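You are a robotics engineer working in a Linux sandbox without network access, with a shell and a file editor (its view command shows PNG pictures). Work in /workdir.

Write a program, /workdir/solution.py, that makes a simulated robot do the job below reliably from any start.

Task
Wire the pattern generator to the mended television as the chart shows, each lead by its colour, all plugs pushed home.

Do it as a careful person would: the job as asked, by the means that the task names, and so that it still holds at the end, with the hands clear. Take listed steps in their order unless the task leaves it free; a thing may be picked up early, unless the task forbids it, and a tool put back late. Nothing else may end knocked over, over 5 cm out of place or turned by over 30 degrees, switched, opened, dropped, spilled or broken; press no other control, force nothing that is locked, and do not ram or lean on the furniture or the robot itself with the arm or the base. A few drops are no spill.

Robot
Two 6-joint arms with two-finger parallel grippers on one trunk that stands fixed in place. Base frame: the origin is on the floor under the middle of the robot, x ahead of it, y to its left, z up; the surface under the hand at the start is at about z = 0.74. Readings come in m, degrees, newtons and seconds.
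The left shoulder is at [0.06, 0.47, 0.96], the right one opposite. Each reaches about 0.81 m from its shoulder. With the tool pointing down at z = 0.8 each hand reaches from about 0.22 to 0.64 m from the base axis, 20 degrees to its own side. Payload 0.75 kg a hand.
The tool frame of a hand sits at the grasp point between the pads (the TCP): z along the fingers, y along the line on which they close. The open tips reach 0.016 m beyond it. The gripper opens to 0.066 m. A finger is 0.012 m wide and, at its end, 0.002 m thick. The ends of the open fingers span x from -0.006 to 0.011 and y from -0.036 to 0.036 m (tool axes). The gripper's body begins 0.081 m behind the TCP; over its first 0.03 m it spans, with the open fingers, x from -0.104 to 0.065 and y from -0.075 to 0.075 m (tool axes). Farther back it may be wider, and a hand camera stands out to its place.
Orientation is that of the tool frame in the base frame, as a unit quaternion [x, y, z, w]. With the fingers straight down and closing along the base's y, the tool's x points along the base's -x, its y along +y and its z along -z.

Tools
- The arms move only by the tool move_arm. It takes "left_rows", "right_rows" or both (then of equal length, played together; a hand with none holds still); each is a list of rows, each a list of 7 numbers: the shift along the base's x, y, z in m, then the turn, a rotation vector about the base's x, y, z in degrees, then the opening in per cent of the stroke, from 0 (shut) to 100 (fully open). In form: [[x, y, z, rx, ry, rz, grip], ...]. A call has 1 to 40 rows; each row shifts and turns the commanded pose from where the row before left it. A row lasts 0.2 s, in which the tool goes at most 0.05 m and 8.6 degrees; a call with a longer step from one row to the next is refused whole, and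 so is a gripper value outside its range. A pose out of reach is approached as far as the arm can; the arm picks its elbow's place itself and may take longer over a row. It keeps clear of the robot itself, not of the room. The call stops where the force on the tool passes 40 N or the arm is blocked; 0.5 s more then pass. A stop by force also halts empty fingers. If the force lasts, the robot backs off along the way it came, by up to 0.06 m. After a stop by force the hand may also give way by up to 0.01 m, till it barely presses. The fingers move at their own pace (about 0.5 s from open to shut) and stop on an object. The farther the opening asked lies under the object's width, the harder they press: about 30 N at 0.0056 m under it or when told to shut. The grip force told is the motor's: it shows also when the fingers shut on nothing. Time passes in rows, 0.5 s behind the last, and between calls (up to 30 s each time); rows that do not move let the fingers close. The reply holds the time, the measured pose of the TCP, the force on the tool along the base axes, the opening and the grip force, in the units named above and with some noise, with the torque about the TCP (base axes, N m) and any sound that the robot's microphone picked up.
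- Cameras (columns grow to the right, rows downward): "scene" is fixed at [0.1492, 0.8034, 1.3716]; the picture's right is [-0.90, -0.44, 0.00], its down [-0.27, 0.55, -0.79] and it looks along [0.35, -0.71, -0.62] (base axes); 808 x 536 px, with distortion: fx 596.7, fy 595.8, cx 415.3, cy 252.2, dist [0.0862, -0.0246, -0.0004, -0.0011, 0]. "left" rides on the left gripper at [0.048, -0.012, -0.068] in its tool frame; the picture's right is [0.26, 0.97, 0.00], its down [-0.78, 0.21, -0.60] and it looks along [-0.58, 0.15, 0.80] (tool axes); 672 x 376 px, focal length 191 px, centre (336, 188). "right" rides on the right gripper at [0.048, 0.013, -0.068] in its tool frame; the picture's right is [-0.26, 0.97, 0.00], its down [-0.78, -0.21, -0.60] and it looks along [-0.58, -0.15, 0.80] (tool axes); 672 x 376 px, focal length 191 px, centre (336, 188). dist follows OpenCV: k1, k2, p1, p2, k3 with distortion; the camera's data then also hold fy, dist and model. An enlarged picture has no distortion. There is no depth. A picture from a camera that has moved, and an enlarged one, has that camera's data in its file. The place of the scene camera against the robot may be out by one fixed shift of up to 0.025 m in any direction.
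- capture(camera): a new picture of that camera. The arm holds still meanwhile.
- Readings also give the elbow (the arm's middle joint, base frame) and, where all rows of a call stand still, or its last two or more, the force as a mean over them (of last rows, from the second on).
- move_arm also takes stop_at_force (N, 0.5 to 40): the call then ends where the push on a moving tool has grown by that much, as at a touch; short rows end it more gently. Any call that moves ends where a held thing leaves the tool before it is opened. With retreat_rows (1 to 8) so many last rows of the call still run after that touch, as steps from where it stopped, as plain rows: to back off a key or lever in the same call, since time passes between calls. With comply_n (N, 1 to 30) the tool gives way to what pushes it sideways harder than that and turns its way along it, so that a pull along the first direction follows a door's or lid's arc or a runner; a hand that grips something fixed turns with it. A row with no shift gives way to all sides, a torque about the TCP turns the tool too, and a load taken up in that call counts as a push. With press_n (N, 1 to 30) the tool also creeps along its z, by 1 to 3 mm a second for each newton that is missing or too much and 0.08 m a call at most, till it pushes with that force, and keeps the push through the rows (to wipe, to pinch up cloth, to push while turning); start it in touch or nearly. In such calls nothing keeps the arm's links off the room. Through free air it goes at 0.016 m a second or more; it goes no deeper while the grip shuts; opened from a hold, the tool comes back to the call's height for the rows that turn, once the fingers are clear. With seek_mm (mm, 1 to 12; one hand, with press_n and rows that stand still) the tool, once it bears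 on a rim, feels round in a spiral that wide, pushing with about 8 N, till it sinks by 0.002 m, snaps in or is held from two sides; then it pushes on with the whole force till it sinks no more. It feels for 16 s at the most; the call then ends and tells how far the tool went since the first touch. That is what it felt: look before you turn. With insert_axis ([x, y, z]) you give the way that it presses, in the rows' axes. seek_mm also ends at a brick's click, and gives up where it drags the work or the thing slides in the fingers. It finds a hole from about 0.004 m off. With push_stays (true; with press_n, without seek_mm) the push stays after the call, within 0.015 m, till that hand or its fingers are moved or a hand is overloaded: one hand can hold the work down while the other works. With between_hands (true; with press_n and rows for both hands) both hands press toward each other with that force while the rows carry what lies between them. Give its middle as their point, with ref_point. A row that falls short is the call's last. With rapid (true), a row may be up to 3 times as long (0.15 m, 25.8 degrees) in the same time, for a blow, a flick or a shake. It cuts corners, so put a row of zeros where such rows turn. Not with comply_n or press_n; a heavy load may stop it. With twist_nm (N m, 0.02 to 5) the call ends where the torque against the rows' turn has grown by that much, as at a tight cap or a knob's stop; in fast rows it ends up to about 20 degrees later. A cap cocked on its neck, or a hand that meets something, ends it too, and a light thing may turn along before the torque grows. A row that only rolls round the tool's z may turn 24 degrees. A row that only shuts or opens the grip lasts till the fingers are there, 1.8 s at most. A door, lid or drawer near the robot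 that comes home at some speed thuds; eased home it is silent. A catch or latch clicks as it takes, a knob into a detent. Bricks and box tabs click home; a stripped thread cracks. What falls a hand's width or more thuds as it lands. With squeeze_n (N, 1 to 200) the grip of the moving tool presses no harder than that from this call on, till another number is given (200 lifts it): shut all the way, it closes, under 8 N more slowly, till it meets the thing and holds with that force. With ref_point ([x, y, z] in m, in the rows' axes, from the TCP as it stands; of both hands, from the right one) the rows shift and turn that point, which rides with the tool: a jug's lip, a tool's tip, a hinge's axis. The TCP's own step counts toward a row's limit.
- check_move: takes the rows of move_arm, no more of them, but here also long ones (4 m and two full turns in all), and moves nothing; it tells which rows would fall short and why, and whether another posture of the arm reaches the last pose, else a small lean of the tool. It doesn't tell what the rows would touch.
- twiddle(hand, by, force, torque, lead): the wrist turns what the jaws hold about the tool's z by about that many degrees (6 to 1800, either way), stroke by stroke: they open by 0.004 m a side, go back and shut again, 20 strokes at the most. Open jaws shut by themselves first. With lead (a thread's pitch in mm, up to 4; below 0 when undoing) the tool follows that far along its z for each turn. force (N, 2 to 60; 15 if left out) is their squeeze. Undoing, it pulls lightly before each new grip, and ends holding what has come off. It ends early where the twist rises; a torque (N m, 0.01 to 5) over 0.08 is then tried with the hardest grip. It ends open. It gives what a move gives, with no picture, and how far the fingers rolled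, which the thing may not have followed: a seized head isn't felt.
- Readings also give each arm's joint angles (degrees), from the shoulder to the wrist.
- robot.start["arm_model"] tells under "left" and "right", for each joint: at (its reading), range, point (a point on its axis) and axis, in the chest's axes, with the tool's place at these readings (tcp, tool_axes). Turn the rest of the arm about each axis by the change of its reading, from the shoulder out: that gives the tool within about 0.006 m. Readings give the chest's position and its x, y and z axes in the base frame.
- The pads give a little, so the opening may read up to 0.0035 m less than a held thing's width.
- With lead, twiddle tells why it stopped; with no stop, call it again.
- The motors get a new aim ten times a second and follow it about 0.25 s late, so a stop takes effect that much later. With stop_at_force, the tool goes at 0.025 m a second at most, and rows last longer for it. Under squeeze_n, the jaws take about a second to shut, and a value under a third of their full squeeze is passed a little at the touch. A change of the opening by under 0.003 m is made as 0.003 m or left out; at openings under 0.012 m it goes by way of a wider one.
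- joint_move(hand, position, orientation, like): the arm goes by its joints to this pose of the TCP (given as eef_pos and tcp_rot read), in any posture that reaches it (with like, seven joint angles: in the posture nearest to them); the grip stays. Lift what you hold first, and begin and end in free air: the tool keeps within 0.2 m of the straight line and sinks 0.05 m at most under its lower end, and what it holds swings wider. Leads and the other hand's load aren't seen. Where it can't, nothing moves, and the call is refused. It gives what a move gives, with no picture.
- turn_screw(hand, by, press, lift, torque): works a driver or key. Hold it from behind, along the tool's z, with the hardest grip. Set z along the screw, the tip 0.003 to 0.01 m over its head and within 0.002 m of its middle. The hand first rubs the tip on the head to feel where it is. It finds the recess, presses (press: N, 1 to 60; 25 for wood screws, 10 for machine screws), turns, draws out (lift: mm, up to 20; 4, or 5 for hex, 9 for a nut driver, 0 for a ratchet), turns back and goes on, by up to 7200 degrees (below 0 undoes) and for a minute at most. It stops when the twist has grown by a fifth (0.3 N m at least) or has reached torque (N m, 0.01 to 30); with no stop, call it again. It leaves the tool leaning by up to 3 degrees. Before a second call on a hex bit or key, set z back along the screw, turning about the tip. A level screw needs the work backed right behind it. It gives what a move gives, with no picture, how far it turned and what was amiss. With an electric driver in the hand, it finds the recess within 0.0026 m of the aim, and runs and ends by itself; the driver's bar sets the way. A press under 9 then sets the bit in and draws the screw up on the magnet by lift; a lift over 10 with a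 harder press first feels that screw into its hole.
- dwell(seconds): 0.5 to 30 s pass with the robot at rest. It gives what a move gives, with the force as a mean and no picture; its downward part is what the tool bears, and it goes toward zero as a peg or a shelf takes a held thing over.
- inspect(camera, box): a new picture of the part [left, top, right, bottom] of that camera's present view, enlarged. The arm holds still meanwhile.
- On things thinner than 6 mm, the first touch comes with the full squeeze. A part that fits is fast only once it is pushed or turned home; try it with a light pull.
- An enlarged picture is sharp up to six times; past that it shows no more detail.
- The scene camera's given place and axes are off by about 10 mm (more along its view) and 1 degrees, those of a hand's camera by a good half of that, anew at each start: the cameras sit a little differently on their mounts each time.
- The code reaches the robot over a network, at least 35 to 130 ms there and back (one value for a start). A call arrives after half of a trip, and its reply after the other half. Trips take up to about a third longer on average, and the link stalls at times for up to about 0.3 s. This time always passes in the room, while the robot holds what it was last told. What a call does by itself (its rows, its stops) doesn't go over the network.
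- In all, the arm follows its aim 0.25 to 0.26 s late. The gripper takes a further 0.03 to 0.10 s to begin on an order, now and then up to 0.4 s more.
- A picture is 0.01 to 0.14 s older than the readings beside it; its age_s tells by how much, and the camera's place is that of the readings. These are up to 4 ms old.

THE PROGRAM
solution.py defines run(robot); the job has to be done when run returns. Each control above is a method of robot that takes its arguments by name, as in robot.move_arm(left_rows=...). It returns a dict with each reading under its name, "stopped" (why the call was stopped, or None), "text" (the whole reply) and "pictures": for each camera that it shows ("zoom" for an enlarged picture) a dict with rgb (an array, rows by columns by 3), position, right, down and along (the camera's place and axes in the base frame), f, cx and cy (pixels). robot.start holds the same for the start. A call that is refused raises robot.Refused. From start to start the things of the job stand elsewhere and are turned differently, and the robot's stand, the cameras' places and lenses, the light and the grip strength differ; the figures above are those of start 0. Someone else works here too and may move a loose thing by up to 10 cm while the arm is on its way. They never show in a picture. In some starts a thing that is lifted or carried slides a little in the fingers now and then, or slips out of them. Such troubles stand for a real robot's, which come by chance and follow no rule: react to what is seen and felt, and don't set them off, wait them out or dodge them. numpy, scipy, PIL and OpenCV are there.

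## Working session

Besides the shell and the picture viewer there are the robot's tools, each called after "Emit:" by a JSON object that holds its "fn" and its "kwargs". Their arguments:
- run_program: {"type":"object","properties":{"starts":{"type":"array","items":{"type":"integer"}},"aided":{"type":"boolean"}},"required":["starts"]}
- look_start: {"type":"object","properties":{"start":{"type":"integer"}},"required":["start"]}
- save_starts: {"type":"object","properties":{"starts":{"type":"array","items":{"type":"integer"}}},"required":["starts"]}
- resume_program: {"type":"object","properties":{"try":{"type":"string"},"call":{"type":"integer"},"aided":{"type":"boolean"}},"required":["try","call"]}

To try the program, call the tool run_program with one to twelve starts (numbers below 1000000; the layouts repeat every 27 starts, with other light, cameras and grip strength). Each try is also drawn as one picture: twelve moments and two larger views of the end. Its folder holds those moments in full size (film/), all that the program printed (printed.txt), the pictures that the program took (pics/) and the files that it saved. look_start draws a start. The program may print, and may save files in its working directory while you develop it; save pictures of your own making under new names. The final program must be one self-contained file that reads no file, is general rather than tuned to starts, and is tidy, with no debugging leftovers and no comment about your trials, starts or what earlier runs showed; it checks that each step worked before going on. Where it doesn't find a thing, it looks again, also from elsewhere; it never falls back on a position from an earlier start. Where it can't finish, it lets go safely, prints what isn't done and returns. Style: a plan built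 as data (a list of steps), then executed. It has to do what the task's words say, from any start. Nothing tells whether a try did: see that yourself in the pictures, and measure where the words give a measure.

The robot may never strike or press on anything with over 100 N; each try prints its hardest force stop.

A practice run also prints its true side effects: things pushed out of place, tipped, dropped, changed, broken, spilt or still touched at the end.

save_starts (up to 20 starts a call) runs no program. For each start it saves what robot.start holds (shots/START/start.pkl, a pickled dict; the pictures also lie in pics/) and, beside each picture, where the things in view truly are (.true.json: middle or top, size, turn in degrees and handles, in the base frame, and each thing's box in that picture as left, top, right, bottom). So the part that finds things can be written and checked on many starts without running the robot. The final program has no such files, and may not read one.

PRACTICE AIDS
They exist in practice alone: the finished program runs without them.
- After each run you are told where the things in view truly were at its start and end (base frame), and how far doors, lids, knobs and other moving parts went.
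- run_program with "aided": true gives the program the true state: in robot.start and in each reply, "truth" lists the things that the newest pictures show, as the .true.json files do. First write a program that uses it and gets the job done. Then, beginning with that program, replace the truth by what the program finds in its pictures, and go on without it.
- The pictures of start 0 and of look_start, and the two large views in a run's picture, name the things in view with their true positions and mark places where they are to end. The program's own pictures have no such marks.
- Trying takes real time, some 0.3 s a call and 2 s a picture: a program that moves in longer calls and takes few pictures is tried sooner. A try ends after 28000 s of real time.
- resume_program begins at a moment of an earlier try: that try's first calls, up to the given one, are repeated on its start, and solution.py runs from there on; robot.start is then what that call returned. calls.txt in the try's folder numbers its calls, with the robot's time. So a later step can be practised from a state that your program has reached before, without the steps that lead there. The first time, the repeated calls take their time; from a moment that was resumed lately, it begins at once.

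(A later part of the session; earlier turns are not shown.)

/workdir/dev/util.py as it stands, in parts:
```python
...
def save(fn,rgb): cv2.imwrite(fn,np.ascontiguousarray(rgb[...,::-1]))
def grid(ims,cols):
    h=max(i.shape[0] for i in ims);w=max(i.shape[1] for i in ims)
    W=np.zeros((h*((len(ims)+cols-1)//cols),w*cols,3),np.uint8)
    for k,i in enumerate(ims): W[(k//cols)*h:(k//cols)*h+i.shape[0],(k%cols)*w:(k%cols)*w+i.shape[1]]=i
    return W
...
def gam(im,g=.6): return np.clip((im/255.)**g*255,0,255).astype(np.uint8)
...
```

Emit:
{"fn": "run_program", "kwargs": {"starts": [76,78,80,99,100,82,83,85,88,91,94,125]}}

```text
start 76: the program ran to its end; ended at 1030 s after 707 calls; force stops 0; side effects: none; picture: runs/046_start76/film.png
truly, at the start (base frame, m): yellow lead middle [0.436, -0.072, 0.742]; yellow plug middle [0.466, 0.217, 0.746], turned -8.0 degrees; yellow plug middle [0.407, -0.362, 0.746], turned -9.0 degrees; white lead middle [0.237, 0.025, 0.742]; white plug middle [0.228, 0.315, 0.746], turned 1.0 degrees; white plug middle [0.247, -0.266, 0.746], turned 0.0 degrees; red lead middle [0.413, 0.03, 0.742]; red plug middle [0.435, 0.32, 0.746], turned 179.0 degrees; red plug middle [0.398, -0.261, 0.746], turned -174.0 degrees; black lead middle [0.313, 0.15, 0.742]; black plug middle [0.322, 0.439, 0.747], turned -2.0 degrees; black plug middle [0.306, -0.139, 0.747], turned -2.0 degrees; mended television middle [0.596, -0.114, 0.862], turned -99.0 degrees; pattern generator middle [0.61, 0.185, 0.788], turned -76.0 degrees; wiring chart middle [0.762, 0.22, 0.88], turned -90.0 degrees
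truly, at the end (base frame, m): yellow lead middle [0.349, 0.076, 0.762]; yellow plug middle [0.504, 0.236, 0.795], turned 103.0 degrees; yellow plug middle [0.455, -0.05, 0.795], turned 82.0 degrees; white lead middle [0.344, 0.053, 0.764]; white plug middle [0.512, 0.202, 0.795], turned -76.0 degrees; white plug middle [0.449, -0.084, 0.795], turned 87.0 degrees; red lead middle [0.352, 0.042, 0.762]; red plug middle [0.522, 0.168, 0.795], turned 102.0 degrees; red plug middle [0.442, -0.119, 0.795], turned -101.0 degrees; black lead middle [0.357, 0.077, 0.764]; black plug middle [0.529, 0.124, 0.794], turned -63.0 degrees; black plug middle [0.46, -0.005, 0.794], turned 94.0 degrees; blue fuse pack middle [0.322, -0.64, 0.751], turned -84.0 degrees; green battery pack middle [0.452, -0.64, 0.749], turned -95.0 degrees; brown flat box lid flap middle [0.402, -0.734, 0.741], turned to 0.0 degrees (shut 90.0, open 0.0); brown flat box left lid wing middle [0.287, -0.832, 0.741], turned to 0.0 degrees (shut 90.0, open 0.0)
truly, parts that move: brown flat box lid flap turns from 90 (shut) to 0 (open) degrees: 0 at the start, 0 to 0 on the way, 0 at the end; brown flat box lid turns from 90 (shut) to 0 (open) degrees: 0 at the start, 0 to 0 on the way, 0 at the end; brown flat box right lid wing turns from 90 (shut) to 0 (open) degrees: 0 at the start, 0 to 0 on the way, 0 at the end; brown flat box left lid wing turns from 90 (shut) to 0 (open) degrees: 0 at the start, 0 to 0 on the way, 0 at the end
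All eight plugs are home, as the chart shows.

start 78: the program ran to its end; ended at 1016 s after 679 calls; force stops 1, the hardest at 40 N; side effects: none; picture: runs/046_start78/film.png
truly, at the start (base frame, m): yellow lead middle [0.289, 0.058, 0.742]; yellow plug middle [0.287, 0.349, 0.746], turned -1.0 degrees; yellow plug middle [0.292, -0.233, 0.746], turned -3.0 degrees; white lead middle [0.237, -0.015, 0.742]; white plug middle [0.237, 0.276, 0.746], turned 0.0 degrees; white plug middle [0.239, -0.306, 0.746], turned -2.0 degrees; red lead middle [0.42, 0.097, 0.742]; red plug middle [0.456, 0.386, 0.746], turned 175.0 degrees; red plug middle [0.386, -0.192, 0.746], turned 174.0 degrees; black lead middle [0.344, 0.076, 0.742]; black plug middle [0.354, 0.364, 0.747], turned -3.0 degrees; black plug middle [0.335, -0.213, 0.747], turned -2.0 degrees; pattern generator middle [0.561, 0.123, 0.788], turned -68.0 degrees; mended television middle [0.629, -0.211, 0.862], turned -103.0 degrees; wiring chart middle [0.728, 0.223, 0.88], turned -89.0 degrees
truly, at the end (base frame, m): yellow lead middle [0.335, -0.003, 0.762]; yellow plug middle [0.448, 0.158, 0.795], turned -67.0 degrees; yellow plug middle [0.492, -0.138, 0.795], turned -123.0 degrees; white lead middle [0.336, -0.026, 0.764]; white plug middle [0.461, 0.126, 0.795], turned -63.0 degrees; white plug middle [0.483, -0.172, 0.795], turned -101.0 degrees; red lead middle [0.349, -0.039, 0.76]; red plug middle [0.475, 0.093, 0.795], turned -67.0 degrees; red plug middle [0.476, -0.206, 0.795], turned 87.0 degrees; black lead middle [0.364, 0.01, 0.763]; black plug middle [0.489, 0.051, 0.795], turned -67.0 degrees; black plug middle [0.5, -0.093, 0.794], turned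 -108.0 degrees; blue fuse pack middle [0.322, -0.69, 0.751], turned -84.0 degrees; green battery pack middle [0.452, -0.69, 0.749], turned -95.0 degrees; brown flat box lid flap middle [0.402, -0.784, 0.741], turned to 0.0 degrees (shut 90.0, open 0.0); brown flat box left lid wing middle [0.286, -0.882, 0.741], turned to 0.0 degrees (shut 90.0, open 0.0)
truly, parts that move: brown flat box lid flap turns from 90 (shut) to 0 (open) degrees: 0 at the start, 0 to 0 on the way, 0 at the end; brown flat box left lid wing turns from 90 (shut) to 0 (open) degrees: 0 at the start, 0 to 0 on the way, 0 at the end; brown flat box lid turns from 90 (shut) to 0 (open) degrees: 0 at the start, 0 to 0 on the way, 0 at the end
All eight plugs are home, as the chart shows.

start 80: the program ran to its end; ended at 1232 s after 757 calls; force stops 0; side effects: none; picture: runs/046_start80/film.png
truly, at the start (base frame, m): yellow lead middle [0.361, -0.081, 0.743]; yellow plug middle [0.379, 0.209, 0.746], turned -179.0 degrees; yellow plug middle [0.357, -0.371, 0.746], turned -3.0 degrees; white lead middle [0.26, 0.009, 0.742]; white plug middle [0.26, 0.3, 0.746], turned 0.0 degrees; white plug middle [0.261, -0.282, 0.746], turned -2.0 degrees; red lead middle [0.403, -0.059, 0.744]; red plug middle [0.346, 0.22, 0.746], turned 0.0 degrees; red plug middle [0.461, -0.338, 0.746], turned -164.0 degrees; black lead middle [0.358, 0.099, 0.743]; black plug middle [0.306, 0.379, 0.747], turned 7.0 degrees; black plug middle [0.42, -0.178, 0.747], turned -146.0 degrees; pattern generator middle [0.594, 0.166, 0.788], turned -75.0 degrees; mended television middle [0.611, -0.148, 0.862], turned -91.0 degrees; wiring chart middle [0.758, 0.172, 0.88], turned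 -88.0 degrees
truly, at the end (base frame, m): yellow lead middle [0.353, 0.026, 0.762]; yellow plug middle [0.487, 0.215, 0.795], turned -74.0 degrees; yellow plug middle [0.462, -0.105, 0.795], turned -92.0 degrees; white lead middle [0.346, 0.015, 0.765]; white plug middle [0.496, 0.181, 0.795], turned -73.0 degrees; white plug middle [0.461, -0.14, 0.795], turned -90.0 degrees; red lead middle [0.352, -0.019, 0.762]; red plug middle [0.505, 0.148, 0.795], turned -69.0 degrees; red plug middle [0.461, -0.175, 0.795], turned -92.0 degrees; black lead middle [0.348, 0.042, 0.763]; black plug middle [0.514, 0.104, 0.794], turned -73.0 degrees; black plug middle [0.46, -0.06, 0.794], turned 94.0 degrees; blue fuse pack middle [0.322, -0.69, 0.751], turned -84.0 degrees; green battery pack middle [0.452, -0.69, 0.749], turned -95.0 degrees; brown flat box lid flap middle [0.402, -0.784, 0.741], turned to 0.0 degrees (shut 90.0, open 0.0); brown flat box left lid wing middle [0.286, -0.882, 0.741], turned to 0.0 degrees (shut 90.0, open 0.0)
truly, parts that move: brown flat box lid flap turns from 90 (shut) to 0 (open) degrees: 0 at the start, 0 to 0 on the way, 0 at the end; brown flat box left lid wing turns from 90 (shut) to 0 (open) degrees: 0 at the start, 0 to 0 on the way, 0 at the end; brown flat box lid turns from 90 (shut) to 0 (open) degrees: 0 at the start, 0 to 0 on the way, 0 at the end
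Could not connect the white lead in LEFT of the television: its plug is no longer where it was seen.
All eight plugs are home, as the chart shows.

start 99: the program ran to its end; ended at 1070 s after 678 calls; force stops 0; side effects: none; picture: runs/046_start99/film.png
truly, at the start (base frame, m): yellow lead middle [0.421, -0.072, 0.745]; yellow plug middle [0.429, 0.216, 0.746], turned 173.0 degrees; yellow plug middle [0.412, -0.359, 0.746], turned -19.0 degrees; white lead middle [0.307, 0.074, 0.742]; white plug middle [0.322, 0.365, 0.746], turned -3.0 degrees; white plug middle [0.293, -0.217, 0.746], turned -5.0 degrees; red lead middle [0.416, 0.049, 0.745]; red plug middle [0.427, 0.336, 0.746], turned 0.0 degrees; red plug middle [0.487, -0.22, 0.746], turned -146.0 degrees; black lead middle [0.415, -0.112, 0.742]; black plug middle [0.37, 0.172, 0.747], turned 8.0 degrees; black plug middle [0.462, -0.396, 0.747], turned 8.0 degrees; mended television middle [0.65, -0.169, 0.862], turned -91.0 degrees
truly, at the end (base frame, m): yellow lead middle [0.393, -0.014, 0.761]; yellow plug middle [0.512, 0.186, 0.795], turned -65.0 degrees; yellow plug middle [0.5, -0.127, 0.795], turned -92.0 degrees; white lead middle [0.382, -0.018, 0.762]; white plug middle [0.526, 0.154, 0.795], turned -63.0 degrees; white plug middle [0.499, -0.161, 0.795], turned -118.0 degrees; red lead middle [0.394, -0.024, 0.762]; red plug middle [0.539, 0.122, 0.795], turned -69.0 degrees; red plug middle [0.499, -0.196, 0.795], turned -93.0 degrees; black lead middle [0.408, -0.058, 0.765]; black plug middle [0.557, 0.08, 0.794], turned 110.0 degrees; black plug middle [0.499, -0.082, 0.795], turned 96.0 degrees
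truly, parts that move: brown flat box lid flap turns from 90 (shut) to 0 (open) degrees: 0 at the start, 0 to 0 on the way, 0 at the end
Could not connect the red lead in RIGHT of the generator: its plug is no longer where it was seen.
All eight plugs are home, as the chart shows.

start 100: the program ran to its end; ended at 1070 s after 666 calls; force stops 0; side effects: none; picture: runs/046_start100/film.png
truly, at the start (base frame, m): yellow lead middle [0.359, -0.033, 0.743]; yellow plug middle [0.339, 0.256, 0.746], turned 4.0 degrees; yellow plug middle [0.392, -0.319, 0.746], turned -150.0 degrees; white lead middle [0.287, -0.114, 0.742]; white plug middle [0.321, 0.175, 0.746], turned -7.0 degrees; white plug middle [0.254, -0.403, 0.746], turned -9.0 degrees; red lead middle [0.408, -0.117, 0.743]; red plug middle [0.399, 0.173, 0.746], turned 0.0 degrees; red plug middle [0.412, -0.407, 0.746], turned -177.0 degrees; black lead middle [0.38, -0.227, 0.742]; black plug middle [0.442, 0.052, 0.747], turned -14.0 degrees; black plug middle [0.315, -0.506, 0.747], turned -13.0 degrees; pattern generator middle [0.597, 0.033, 0.788], turned -102.0 degrees; mended television middle [0.608, -0.283, 0.862], turned -107.0 degrees
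truly, at the end (base frame, m): yellow lead middle [0.373, -0.005, 0.762]; yellow plug middle [0.523, 0.125, 0.795], turned -100.0 degrees; yellow plug middle [0.474, -0.201, 0.795], turned -109.0 degrees; white lead middle [0.369, -0.037, 0.764]; white plug middle [0.516, 0.091, 0.795], turned -101.0 degrees; white plug middle [0.465, -0.234, 0.795], turned -108.0 degrees; red lead middle [0.364, -0.052, 0.762]; red plug middle [0.509, 0.057, 0.795], turned 77.0 degrees; red plug middle [0.454, -0.268, 0.795], turned 74.0 degrees; black lead middle [0.444, -0.101, 0.766]; black plug middle [0.497, 0.014, 0.795], turned 76.0 degrees; black plug middle [0.486, -0.159, 0.794], turned 80.0 degrees; mended television middle [0.608, -0.283, 0.862], turned -107.0 degrees
truly, parts that move: brown flat box lid flap turns from 90 (shut) to 0 (open) degrees: 0 at the start, 0 to 0 on the way, 0 at the end
All eight plugs are home, as the chart shows.

start 82: the program ran to its end; ended at 1099 s after 680 calls; force stops 0; side effects: none; picture: runs/046_start82/film.png
truly, at the start (base frame, m): yellow lead middle [0.388, -0.065, 0.743]; yellow plug middle [0.358, 0.221, 0.746], turned 5.0 degrees; yellow plug middle [0.415, -0.35, 0.746], turned -171.0 degrees; white lead middle [0.358, -0.165, 0.742]; white plug middle [0.314, 0.123, 0.746], turned 8.0 degrees; white plug middle [0.402, -0.452, 0.746], turned 6.0 degrees; red lead middle [0.497, -0.133, 0.742]; red plug middle [0.516, 0.157, 0.746], turned 178.0 degrees; red plug middle [0.481, -0.424, 0.746], turned 177.0 degrees; black lead middle [0.411, 0.017, 0.743]; black plug middle [0.428, 0.3, 0.747], turned -5.0 degrees; black plug middle [0.391, -0.267, 0.747], turned -174.0 degrees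; pattern generator middle [0.638, 0.08, 0.788], turned -87.0 degrees; mended television middle [0.671, -0.196, 0.862], turned -88.0 degrees
truly, at the end (base frame, m): yellow lead middle [0.401, -0.007, 0.762]; yellow plug middle [0.543, 0.148, 0.795], turned -85.0 degrees; yellow plug middle [0.52, -0.16, 0.795], turned 93.0 degrees; white lead middle [0.407, -0.064, 0.764]; white plug middle [0.546, 0.113, 0.795], turned -85.0 degrees; white plug middle [0.521, -0.195, 0.795], turned -87.0 degrees; red lead middle [0.406, -0.069, 0.759]; red plug middle [0.548, 0.079, 0.795], turned 92.0 degrees; red plug middle [0.52, -0.23, 0.795], turned -90.0 degrees; black lead middle [0.4, -0.011, 0.761]; black plug middle [0.548, 0.034, 0.794], turned -84.0 degrees; black plug middle [0.515, -0.115, 0.794], turned 96.0 degrees; blue fuse pack middle [0.372, -0.74, 0.751], turned -84.0 degrees; green battery pack middle [0.502, -0.74, 0.749], turned -95.0 degrees; brown flat box lid flap middle [0.452, -0.834, 0.741], turned to 0.0 degrees (shut 90.0, open 0.0)
truly, parts that move: brown flat box lid flap turns from 90 (shut) to 0 (open) degrees: 0 at the start, 0 to 0 on the way, 0 at the end
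All eight plugs are home, as the chart shows.

start 83: the program ran to its end; ended at 1406 s after 844 calls; force stops 0; side effects: none; picture: runs/046_start83/film.png
truly, at the start (base frame, m): yellow lead middle [0.453, -0.271, 0.742]; yellow plug middle [0.439, 0.014, 0.746], turned -5.0 degrees; yellow plug middle [0.474, -0.557, 0.746], turned -174.0 degrees; white lead middle [0.24, -0.062, 0.742]; white plug middle [0.25, 0.229, 0.746], turned -2.0 degrees; white plug middle [0.232, -0.353, 0.746], turned -4.0 degrees; red lead middle [0.442, -0.136, 0.743]; red plug middle [0.484, 0.149, 0.746], turned 170.0 degrees; red plug middle [0.396, -0.421, 0.746], turned 173.0 degrees; black lead middle [0.364, -0.307, 0.742]; black plug middle [0.329, -0.021, 0.747], turned 6.0 degrees; black plug middle [0.402, -0.594, 0.747], turned 7.0 degrees; mended television middle [0.615, -0.318, 0.862], turned -98.0 degrees; pattern generator middle [0.6, -0.023, 0.788], turned -100.0 degrees
truly, at the end (base frame, m): yellow lead middle [0.441, -0.088, 0.766]; yellow plug middle [0.525, 0.069, 0.795], turned 79.0 degrees; yellow plug middle [0.471, -0.257, 0.795], turned 82.0 degrees; white lead middle [0.365, -0.108, 0.762]; white plug middle [0.519, 0.034, 0.794], turned -96.0 degrees; white plug middle [0.466, -0.291, 0.795], turned -100.0 degrees; red lead middle [0.394, -0.158, 0.76]; red plug middle [0.512, 0.0, 0.795], turned 78.0 degrees; red plug middle [0.462, -0.326, 0.795], turned -99.0 degrees; black lead middle [0.397, -0.119, 0.765]; black plug middle [0.501, -0.044, 0.795], turned 78.0 degrees; black plug middle [0.475, -0.212, 0.795], turned 80.0 degrees; mended television middle [0.615, -0.318, 0.862], turned -98.0 degrees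; blue fuse pack middle [0.322, -0.84, 0.751], turned -84.0 degrees
truly, parts that move: brown flat box lid flap turns from 90 (shut) to 0 (open) degrees: 0 at the start, 0 to 0 on the way, 0 at the end
All eight plugs are home, as the chart shows.

start 85: the program ran to its end; ended at 1339 s after 787 calls; force stops 0; side effects: none; picture: runs/046_start85/film.png
truly, at the start (base frame, m): yellow lead middle [0.404, -0.078, 0.744]; yellow plug middle [0.348, 0.206, 0.746], turned 9.0 degrees; yellow plug middle [0.457, -0.363, 0.746], turned -169.0 degrees; white lead middle [0.281, 0.077, 0.742]; white plug middle [0.232, 0.363, 0.746], turned 9.0 degrees; white plug middle [0.332, -0.21, 0.746], turned 7.0 degrees; red lead middle [0.398, -0.022, 0.744]; red plug middle [0.433, 0.264, 0.746], turned -9.0 degrees; red plug middle [0.35, -0.306, 0.746], turned -19.0 degrees; black lead middle [0.395, -0.113, 0.743]; black plug middle [0.456, 0.162, 0.747], turned -14.0 degrees; black plug middle [0.329, -0.384, 0.747], turned -3.0 degrees; pattern generator middle [0.574, 0.141, 0.788], turned -92.0 degrees; mended television middle [0.614, -0.15, 0.862], turned -86.0 degrees; wiring chart middle [0.762, 0.17, 0.88], turned -90.0 degrees
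truly, at the end (base frame, m): yellow lead middle [0.357, 0.033, 0.761]; yellow plug middle [0.487, 0.219, 0.795], turned -91.0 degrees; yellow plug middle [0.462, -0.12, 0.795], turned -88.0 degrees; white lead middle [0.351, 0.018, 0.764]; white plug middle [0.485, 0.185, 0.795], turned -91.0 degrees; red lead middle [0.356, -0.001, 0.763]; red plug middle [0.483, 0.149, 0.795], turned 87.0 degrees; red plug middle [0.467, -0.189, 0.795], turned 95.0 degrees; black lead middle [0.353, -0.009, 0.766]; black plug middle [0.48, 0.105, 0.795], turned -91.0 degrees; black plug middle [0.456, -0.076, 0.795], turned -84.0 degrees; blue fuse pack middle [0.322, -0.69, 0.751], turned -84.0 degrees; brown flat box lid flap middle [0.402, -0.784, 0.741], turned to 0.0 degrees (shut 90.0, open 0.0); brown flat box left lid wing middle [0.286, -0.882, 0.741], turned to 0.0 degrees (shut 90.0, open 0.0)
truly, parts that move: brown flat box lid flap turns from 90 (shut) to 0 (open) degrees: 0 at the start, 0 to 0 on the way, 0 at the end; brown flat box left lid wing turns from 90 (shut) to 0 (open) degrees: 0 at the start, 0 to 0 on the way, 0 at the end
All eight plugs are home, as the chart shows.

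start 88: the program ran to its end; ended at 1132 s after 685 calls; force stops 0; side effects: none; picture: runs/046_start88/film.png
truly, at the start (base frame, m): yellow lead middle [0.464, -0.165, 0.742]; yellow plug middle [0.447, 0.126, 0.746], turned 2.0 degrees; yellow plug middle [0.484, -0.455, 0.746], turned 0.0 degrees; white lead middle [0.303, -0.024, 0.743]; white plug middle [0.352, 0.263, 0.746], turned 175.0 degrees; white plug middle [0.258, -0.313, 0.746], turned -10.0 degrees; red lead middle [0.388, -0.026, 0.742]; red plug middle [0.394, 0.264, 0.746], turned -179.0 degrees; red plug middle [0.384, -0.317, 0.746], turned -180.0 degrees; black lead middle [0.304, -0.013, 0.742]; black plug middle [0.299, 0.271, 0.747], turned -4.0 degrees; black plug middle [0.307, -0.299, 0.747], turned 0.0 degrees; pattern generator middle [0.584, 0.084, 0.788], turned -86.0 degrees; wiring chart middle [0.735, 0.104, 0.88], turned -90.0 degrees; mended television middle [0.624, -0.232, 0.862], turned -99.0 degrees
truly, at the end (base frame, m): yellow lead middle [0.359, -0.017, 0.761]; yellow plug middle [0.481, -0.17, 0.795], turned -110.0 degrees; white lead middle [0.351, -0.037, 0.763]; white plug middle [0.491, 0.118, 0.795], turned 93.0 degrees; white plug middle [0.476, -0.204, 0.795], turned -102.0 degrees; red lead middle [0.356, -0.063, 0.761]; red plug middle [0.494, 0.083, 0.795], turned -85.0 degrees; red plug middle [0.47, -0.239, 0.795], turned -141.0 degrees; black lead middle [0.347, -0.034, 0.763]; black plug middle [0.495, 0.039, 0.795], turned -91.0 degrees; black plug middle [0.485, -0.125, 0.794], turned 103.0 degrees; blue fuse pack middle [0.322, -0.74, 0.751], turned -84.0 degrees; green battery pack middle [0.452, -0.74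, 0.749], turned -95.0 degrees; brown flat box lid flap middle [0.402, -0.834, 0.741], turned to 0.0 degrees (shut 90.0, open 0.0); mended television middle [0.624, -0.232, 0.862], turned -99.0 degrees
truly, parts that move: brown flat box lid flap turns from 90 (shut) to 0 (open) degrees: 0 at the start, 0 to 0 on the way, 0 at the end
All eight plugs are home, as the chart shows.

start 91: the program ran to its end; ended at 1281 s after 774 calls; force stops 0; side effects: none; picture: runs/046_start91/film.png
truly, at the start (base frame, m): yellow lead middle [0.409, -0.052, 0.743]; yellow plug middle [0.439, 0.232, 0.746], turned -9.0 degrees; yellow plug middle [0.39, -0.333, 0.746], turned -162.0 degrees; white lead middle [0.319, -0.005, 0.742]; white plug middle [0.382, 0.279, 0.746], turned -13.0 degrees; white plug middle [0.258, -0.29, 0.746], turned -15.0 degrees; red lead middle [0.412, -0.178, 0.743]; red plug middle [0.445, 0.111, 0.746], turned 179.0 degrees; red plug middle [0.377, -0.465, 0.746], turned -6.0 degrees; black lead middle [0.441, -0.271, 0.747]; black plug middle [0.455, 0.013, 0.747], turned -169.0 degrees; black plug middle [0.423, -0.557, 0.746], turned 7.0 degrees; mended television middle [0.617, -0.244, 0.862], turned -92.0 degrees; pattern generator middle [0.558, 0.02, 0.788], turned -89.0 degrees
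truly, at the end (base frame, m): yellow lead middle [0.38, -0.055, 0.761]; yellow plug middle [0.465, 0.094, 0.795], turned -88.0 degrees; yellow plug middle [0.468, -0.199, 0.795], turned 97.0 degrees; white lead middle [0.332, -0.081, 0.762]; white plug middle [0.467, 0.058, 0.795], turned -82.0 degrees; white plug middle [0.468, -0.233, 0.795], turned -94.0 degrees; red lead middle [0.351, -0.135, 0.76]; red plug middle [0.467, 0.023, 0.795], turned -74.0 degrees; red plug middle [0.465, -0.268, 0.795], turned -93.0 degrees; black lead middle [0.401, -0.132, 0.766]; black plug middle [0.467, -0.022, 0.795], turned 89.0 degrees; black plug middle [0.468, -0.154, 0.796], turned 85.0 degrees; blue fuse pack middle [0.322, -0.79, 0.751], turned -84.0 degrees; green battery pack middle [0.452, -0.79, 0.749], turned -95.0 degrees; mended television middle [0.617, -0.244, 0.862], turned -92.0 degrees
truly, parts that move: brown flat box lid flap turns from 90 (shut) to 0 (open) degrees: 0 at the start, 0 to 0 on the way, 0 at the end
All eight plugs are home, as the chart shows.

start 94: the program ran to its end; ended at 1022 s after 648 calls; force stops 0; side effects: none; picture: runs/046_start94/film.png
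truly, at the start (base frame, m): yellow lead middle [0.435, -0.016, 0.744]; yellow plug middle [0.402, 0.266, 0.746], turned 0.0 degrees; yellow plug middle [0.422, -0.299, 0.746], turned -13.0 degrees; white lead middle [0.442, -0.205, 0.742]; white plug middle [0.49, 0.082, 0.746], turned -10.0 degrees; white plug middle [0.395, -0.492, 0.746], turned -12.0 degrees; red lead middle [0.415, 0.004, 0.742]; red plug middle [0.447, 0.293, 0.746], turned 179.0 degrees; red plug middle [0.382, -0.285, 0.746], turned 176.0 degrees; black lead middle [0.363, -0.108, 0.742]; black plug middle [0.36, 0.181, 0.747], turned 0.0 degrees; black plug middle [0.368, -0.396, 0.747], turned 0.0 degrees; pattern generator middle [0.608, 0.096, 0.788], turned -97.0 degrees
truly, at the end (base frame, m): yellow lead middle [0.395, 0.011, 0.764]; yellow plug middle [0.526, 0.181, 0.795], turned -97.0 degrees; yellow plug middle [0.508, -0.151, 0.795], turned -91.0 degrees; white lead middle [0.397, -0.033, 0.761]; white plug middle [0.508, -0.186, 0.795], turned -92.0 degrees; red lead middle [0.39, -0.04, 0.761]; red plug middle [0.518, 0.112, 0.795], turned 82.0 degrees; red plug middle [0.507, -0.221, 0.795], turned -92.0 degrees; black lead middle [0.367, -0.012, 0.761]; black plug middle [0.511, 0.068, 0.795], turned -95.0 degrees; black plug middle [0.506, -0.106, 0.795], turned -92.0 degrees
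truly, parts that move: brown flat box lid flap turns from 90 (shut) to 0 (open) degrees: 0 at the start, 0 to 0 on the way, 0 at the end
All eight plugs are home, as the chart shows.

start 125: the program ran to its end; ended at 1060 s after 754 calls; force stops 0; side effects: none; picture: runs/046_start125/film.png
truly, at the start (base frame, m): yellow lead middle [0.443, -0.219, 0.743]; yellow plug middle [0.474, 0.06, 0.746], turned -18.0 degrees; yellow plug middle [0.441, -0.505, 0.746], turned -2.0 degrees; white lead middle [0.269, 0.013, 0.742]; white plug middle [0.307, 0.302, 0.746], turned -8.0 degrees; white plug middle [0.232, -0.275, 0.746], turned -10.0 degrees; red lead middle [0.455, -0.097, 0.744]; red plug middle [0.47, 0.186, 0.746], turned -13.0 degrees; red plug middle [0.45, -0.383, 0.746], turned -174.0 degrees; black lead middle [0.38, -0.157, 0.742]; black plug middle [0.385, 0.132, 0.747], turned -2.0 degrees; black plug middle [0.377, -0.445, 0.747], turned -1.0 degrees; pattern generator middle [0.617, 0.097, 0.788], turned -86.0 degrees; wiring chart middle [0.754, 0.121, 0.88], turned -88.0 degrees
truly, at the end (base frame, m): yellow lead middle [0.4, -0.036, 0.763]; yellow plug middle [0.521, 0.166, 0.795], turned -85.0 degrees; yellow plug middle [0.508, -0.165, 0.795], turned -90.0 degrees; white lead middle [0.387, -0.036, 0.764]; white plug middle [0.524, 0.131, 0.795], turned 93.0 degrees; white plug middle [0.508, -0.2, 0.794], turned 95.0 degrees; red lead middle [0.399, -0.049, 0.761]; red plug middle [0.526, 0.096, 0.795], turned -84.0 degrees; red plug middle [0.508, -0.234, 0.795], turned -91.0 degrees; black lead middle [0.377, -0.039, 0.76]; black plug middle [0.526, 0.051, 0.794], turned 85.0 degrees; black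 plug middle [0.504, -0.12, 0.794], turned -93.0 degrees; blue fuse pack middle [0.322, -0.74, 0.751], turned -84.0 degrees; green battery pack middle [0.452, -0.74, 0.749], turned -95.0 degrees; brown flat box lid flap middle [0.402, -0.834, 0.741], turned to 0.0 degrees (shut 90.0, open 0.0)
truly, parts that move: brown flat box lid flap turns from 90 (shut) to 0 (open) degrees: 0 at the start, 0 to 0 on the way, 0 at the end; brown flat box lid turns from 90 (shut) to 0 (open) degrees: 0 at the start, 0 to 0 on the way, 0 at the end
All eight plugs are home, as the chart shows.
```

```bash
cd /workdir/dev && cat ends.py && python ends.py 46 76 78 80 99 100 82 && cp /tmp/o.png /tmp/a.png && python ends.py 46 83 85 88 91 94 125 && cp /tmp/o.png /tmp/b.png; cmp /workdir/solution.py final_046.py && echo same
```

```text
# last close-ups of the eight sockets, from a try's own pictures folder
from util import *
import sys,glob
run=int(sys.argv[1]); rows=[]
for st in map(int,sys.argv[2:]):
    F=sorted(glob.glob(f'/workdir/runs/{run:03d}_start{st}/pics/*_zoom.png'),key=lambda f:int(f.split('/')[-1].split('_')[0]))[-16:][1::2]
    for f in F:
        im=gam(cv2.imread(f)[...,::-1],.8)[:,110:560]; im=cv2.resize(im,(192,160),interpolation=cv2.INTER_AREA)
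        cv2.putText(im,str(st),(2,154),0,.5,(255,0,255),1); rows.append(im)
save('/tmp/o.png',grid(rows,8))
same
```

View /tmp/a.png

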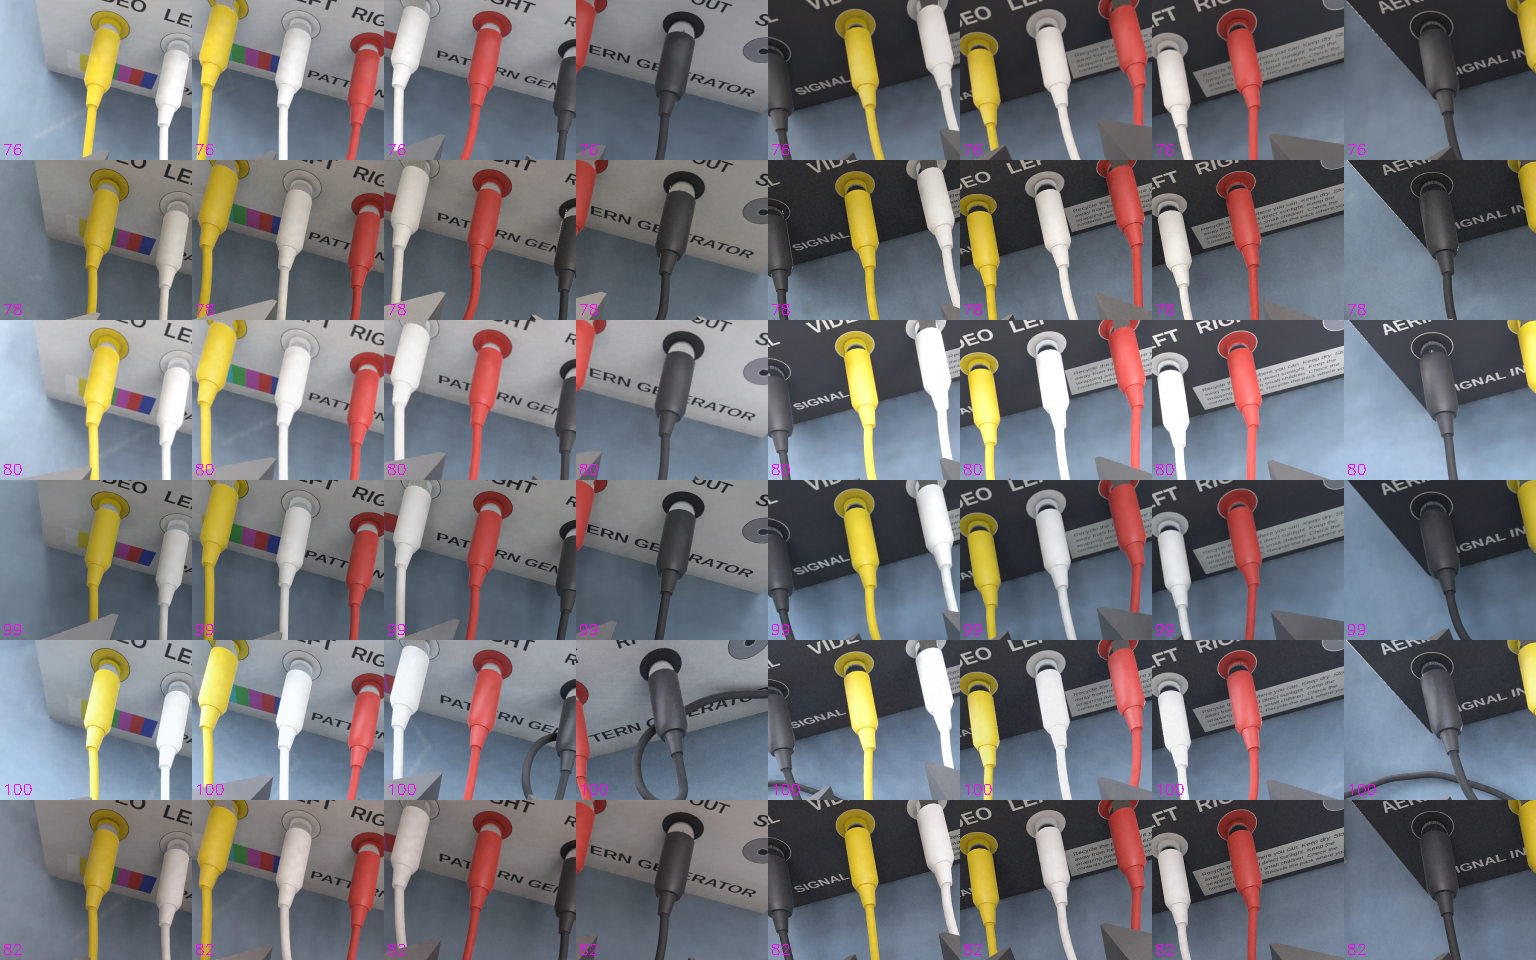

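View /tmp/b.png

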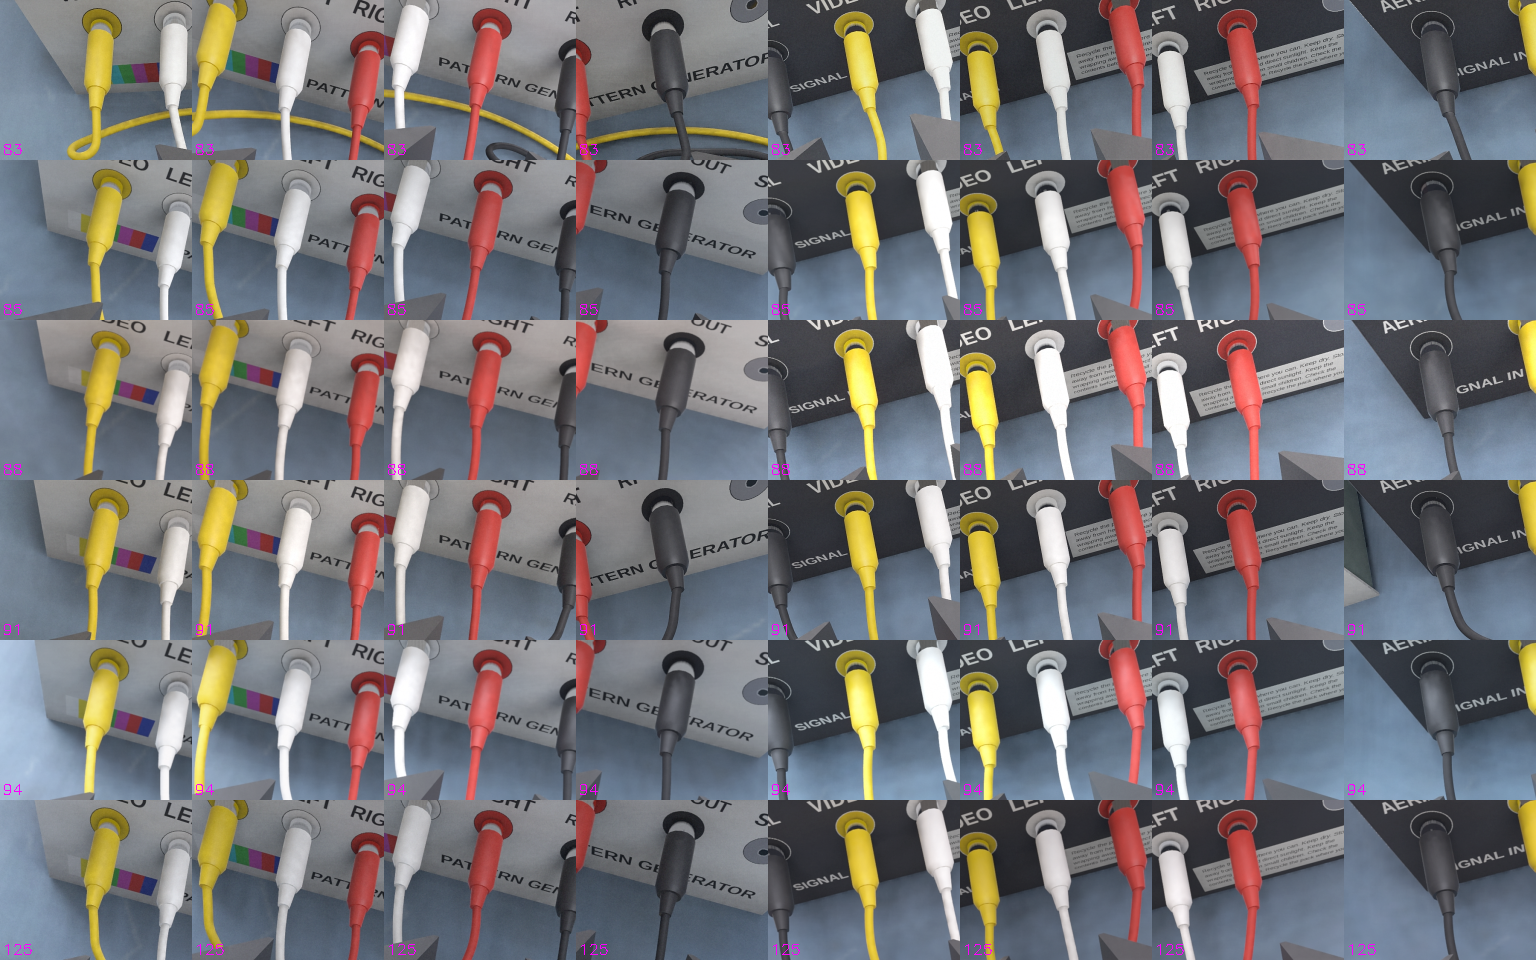

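View /workdir/runs/046_start78/film.png

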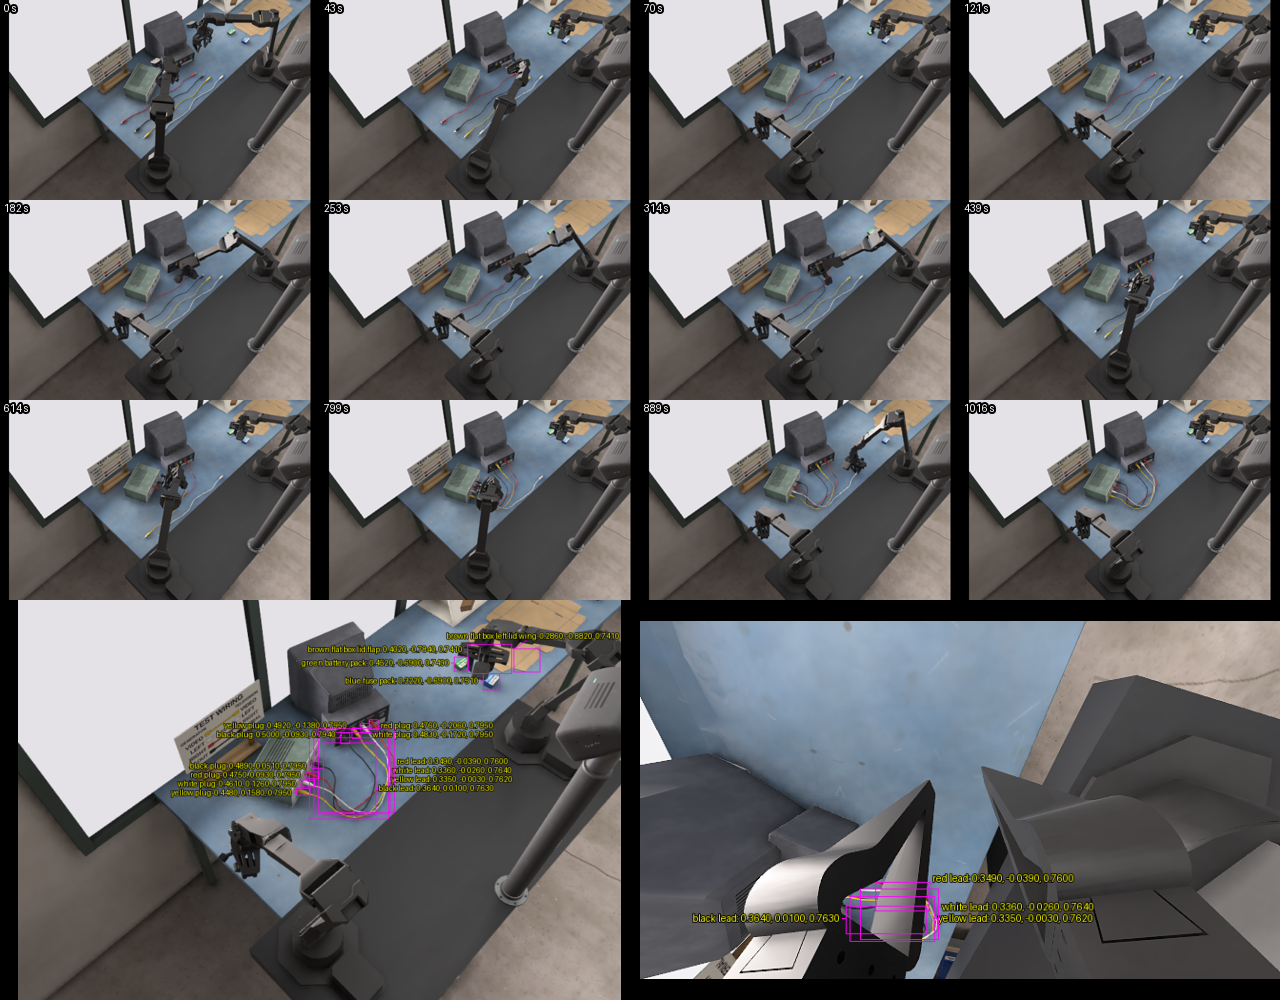

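```bash
cd /workdir/runs && ls 046_start78 && head -5 046_start78/calls.txt | cut -c1-250; for s in 76 78 80 99 100 82 83 85 88 91 94 125; do echo "== $s snap $(grep -ci 'snap\|click' 046_start$s/calls.txt) thud $(grep -ci 'thud' 046_start$s/calls.txt) pop $(grep -ci 'pop' 046_start$s/calls.txt)"; grep -i 'stop\|thud\|pop' 046_start$s/calls.txt | cut -c1-220; done; cat /workdir/dev/seq.py
```

```text
calls.txt
film
film.png
pics
printed.txt
solution.py
1 4.1 s move_arm
2 4.2 s capture
3 4.3 s inspect
4 6.9 s move_arm
5 11.0 s move_arm
== 76 snap 0 thud 0 pop 0
== 78 snap 0 thud 0 pop 0
== 80 snap 0 thud 0 pop 0
== 99 snap 0 thud 0 pop 0
== 100 snap 0 thud 0 pop 0
== 82 snap 0 thud 0 pop 0
== 83 snap 0 thud 0 pop 0
== 85 snap 0 thud 0 pop 0
== 88 snap 0 thud 0 pop 0
== 91 snap 0 thud 0 pop 0
== 94 snap 0 thud 0 pop 0
== 125 snap 0 thud 0 pop 0
# pictures of a try between two robot times
from util import *
import sys,glob
run,st,a,b=map(int,sys.argv[1:5]); step=int(sys.argv[5]) if len(sys.argv)>5 else 1
d=f'/workdir/runs/{run:03d}_start{st}'
C=[l.split() for l in open(d+'/calls.txt')]; P=[(int(c[0]),float(c[1])) for c in C if c[3] in('inspect','capture')]
F=sorted([f for f in glob.glob(d+'/pics/*.png') if not f.split('/')[-1].startswith('000')],key=lambda f:int(f.split('/')[-1].split('_')[0]))
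print(len(P),len(F)); ims=[]
for (n,t),f in list(zip(P,F)):
    if a<=t<=b:
        im=cv2.resize(gam(cv2.imread(f)[...,::-1],.75),(256,143),interpolation=cv2.INTER_AREA); cv2.putText(im,'%d %.0fs'%(n,t),(2,12),0,.45,(255,0,255),1); ims.append(im)
ims=ims[::step]; print(len(ims)); save('/tmp/o.png',grid(ims[:42],6))
```

```bash
cd /workdir/dev && cat > zs.py <<'E'
# whole-view (not enlarged) pictures of a try with their times
from util import *
import sys,glob
run,st,a,b=map(int,sys.argv[1:5])
d=f'/workdir/runs/{run:03d}_start{st}'
C=[l.split() for l in open(d+'/calls.txt')]; P=[(int(c[0]),float(c[1]),c[3]) for c in C if c[3] in('inspect','capture')]
F=sorted([f for f in glob.glob(d+'/pics/*.png') if not f.split('/')[-1].startswith('000')],key=lambda f:int(f.split('/')[-1].split('_')[0]))
ims=[]
for (n,t,k),f in zip(P,F):
    if a<=t<=b and k=='capture':
        im=cv2.resize(gam(cv2.imread(f)[...,::-1],.75),(308,172),interpolation=cv2.INTER_AREA); cv2.putText(im,'%d %.0fs'%(n,t),(2,12),0,.45,(255,0,255),1); ims.append(im)
print(len(ims)); save(sys.argv[5],grid(ims[:30],5))
E
python zs.py 46 80 100 1232 /tmp/a.png; python zs.py 46 99 100 1070 /tmp/b.png
```

```text
56
21
```

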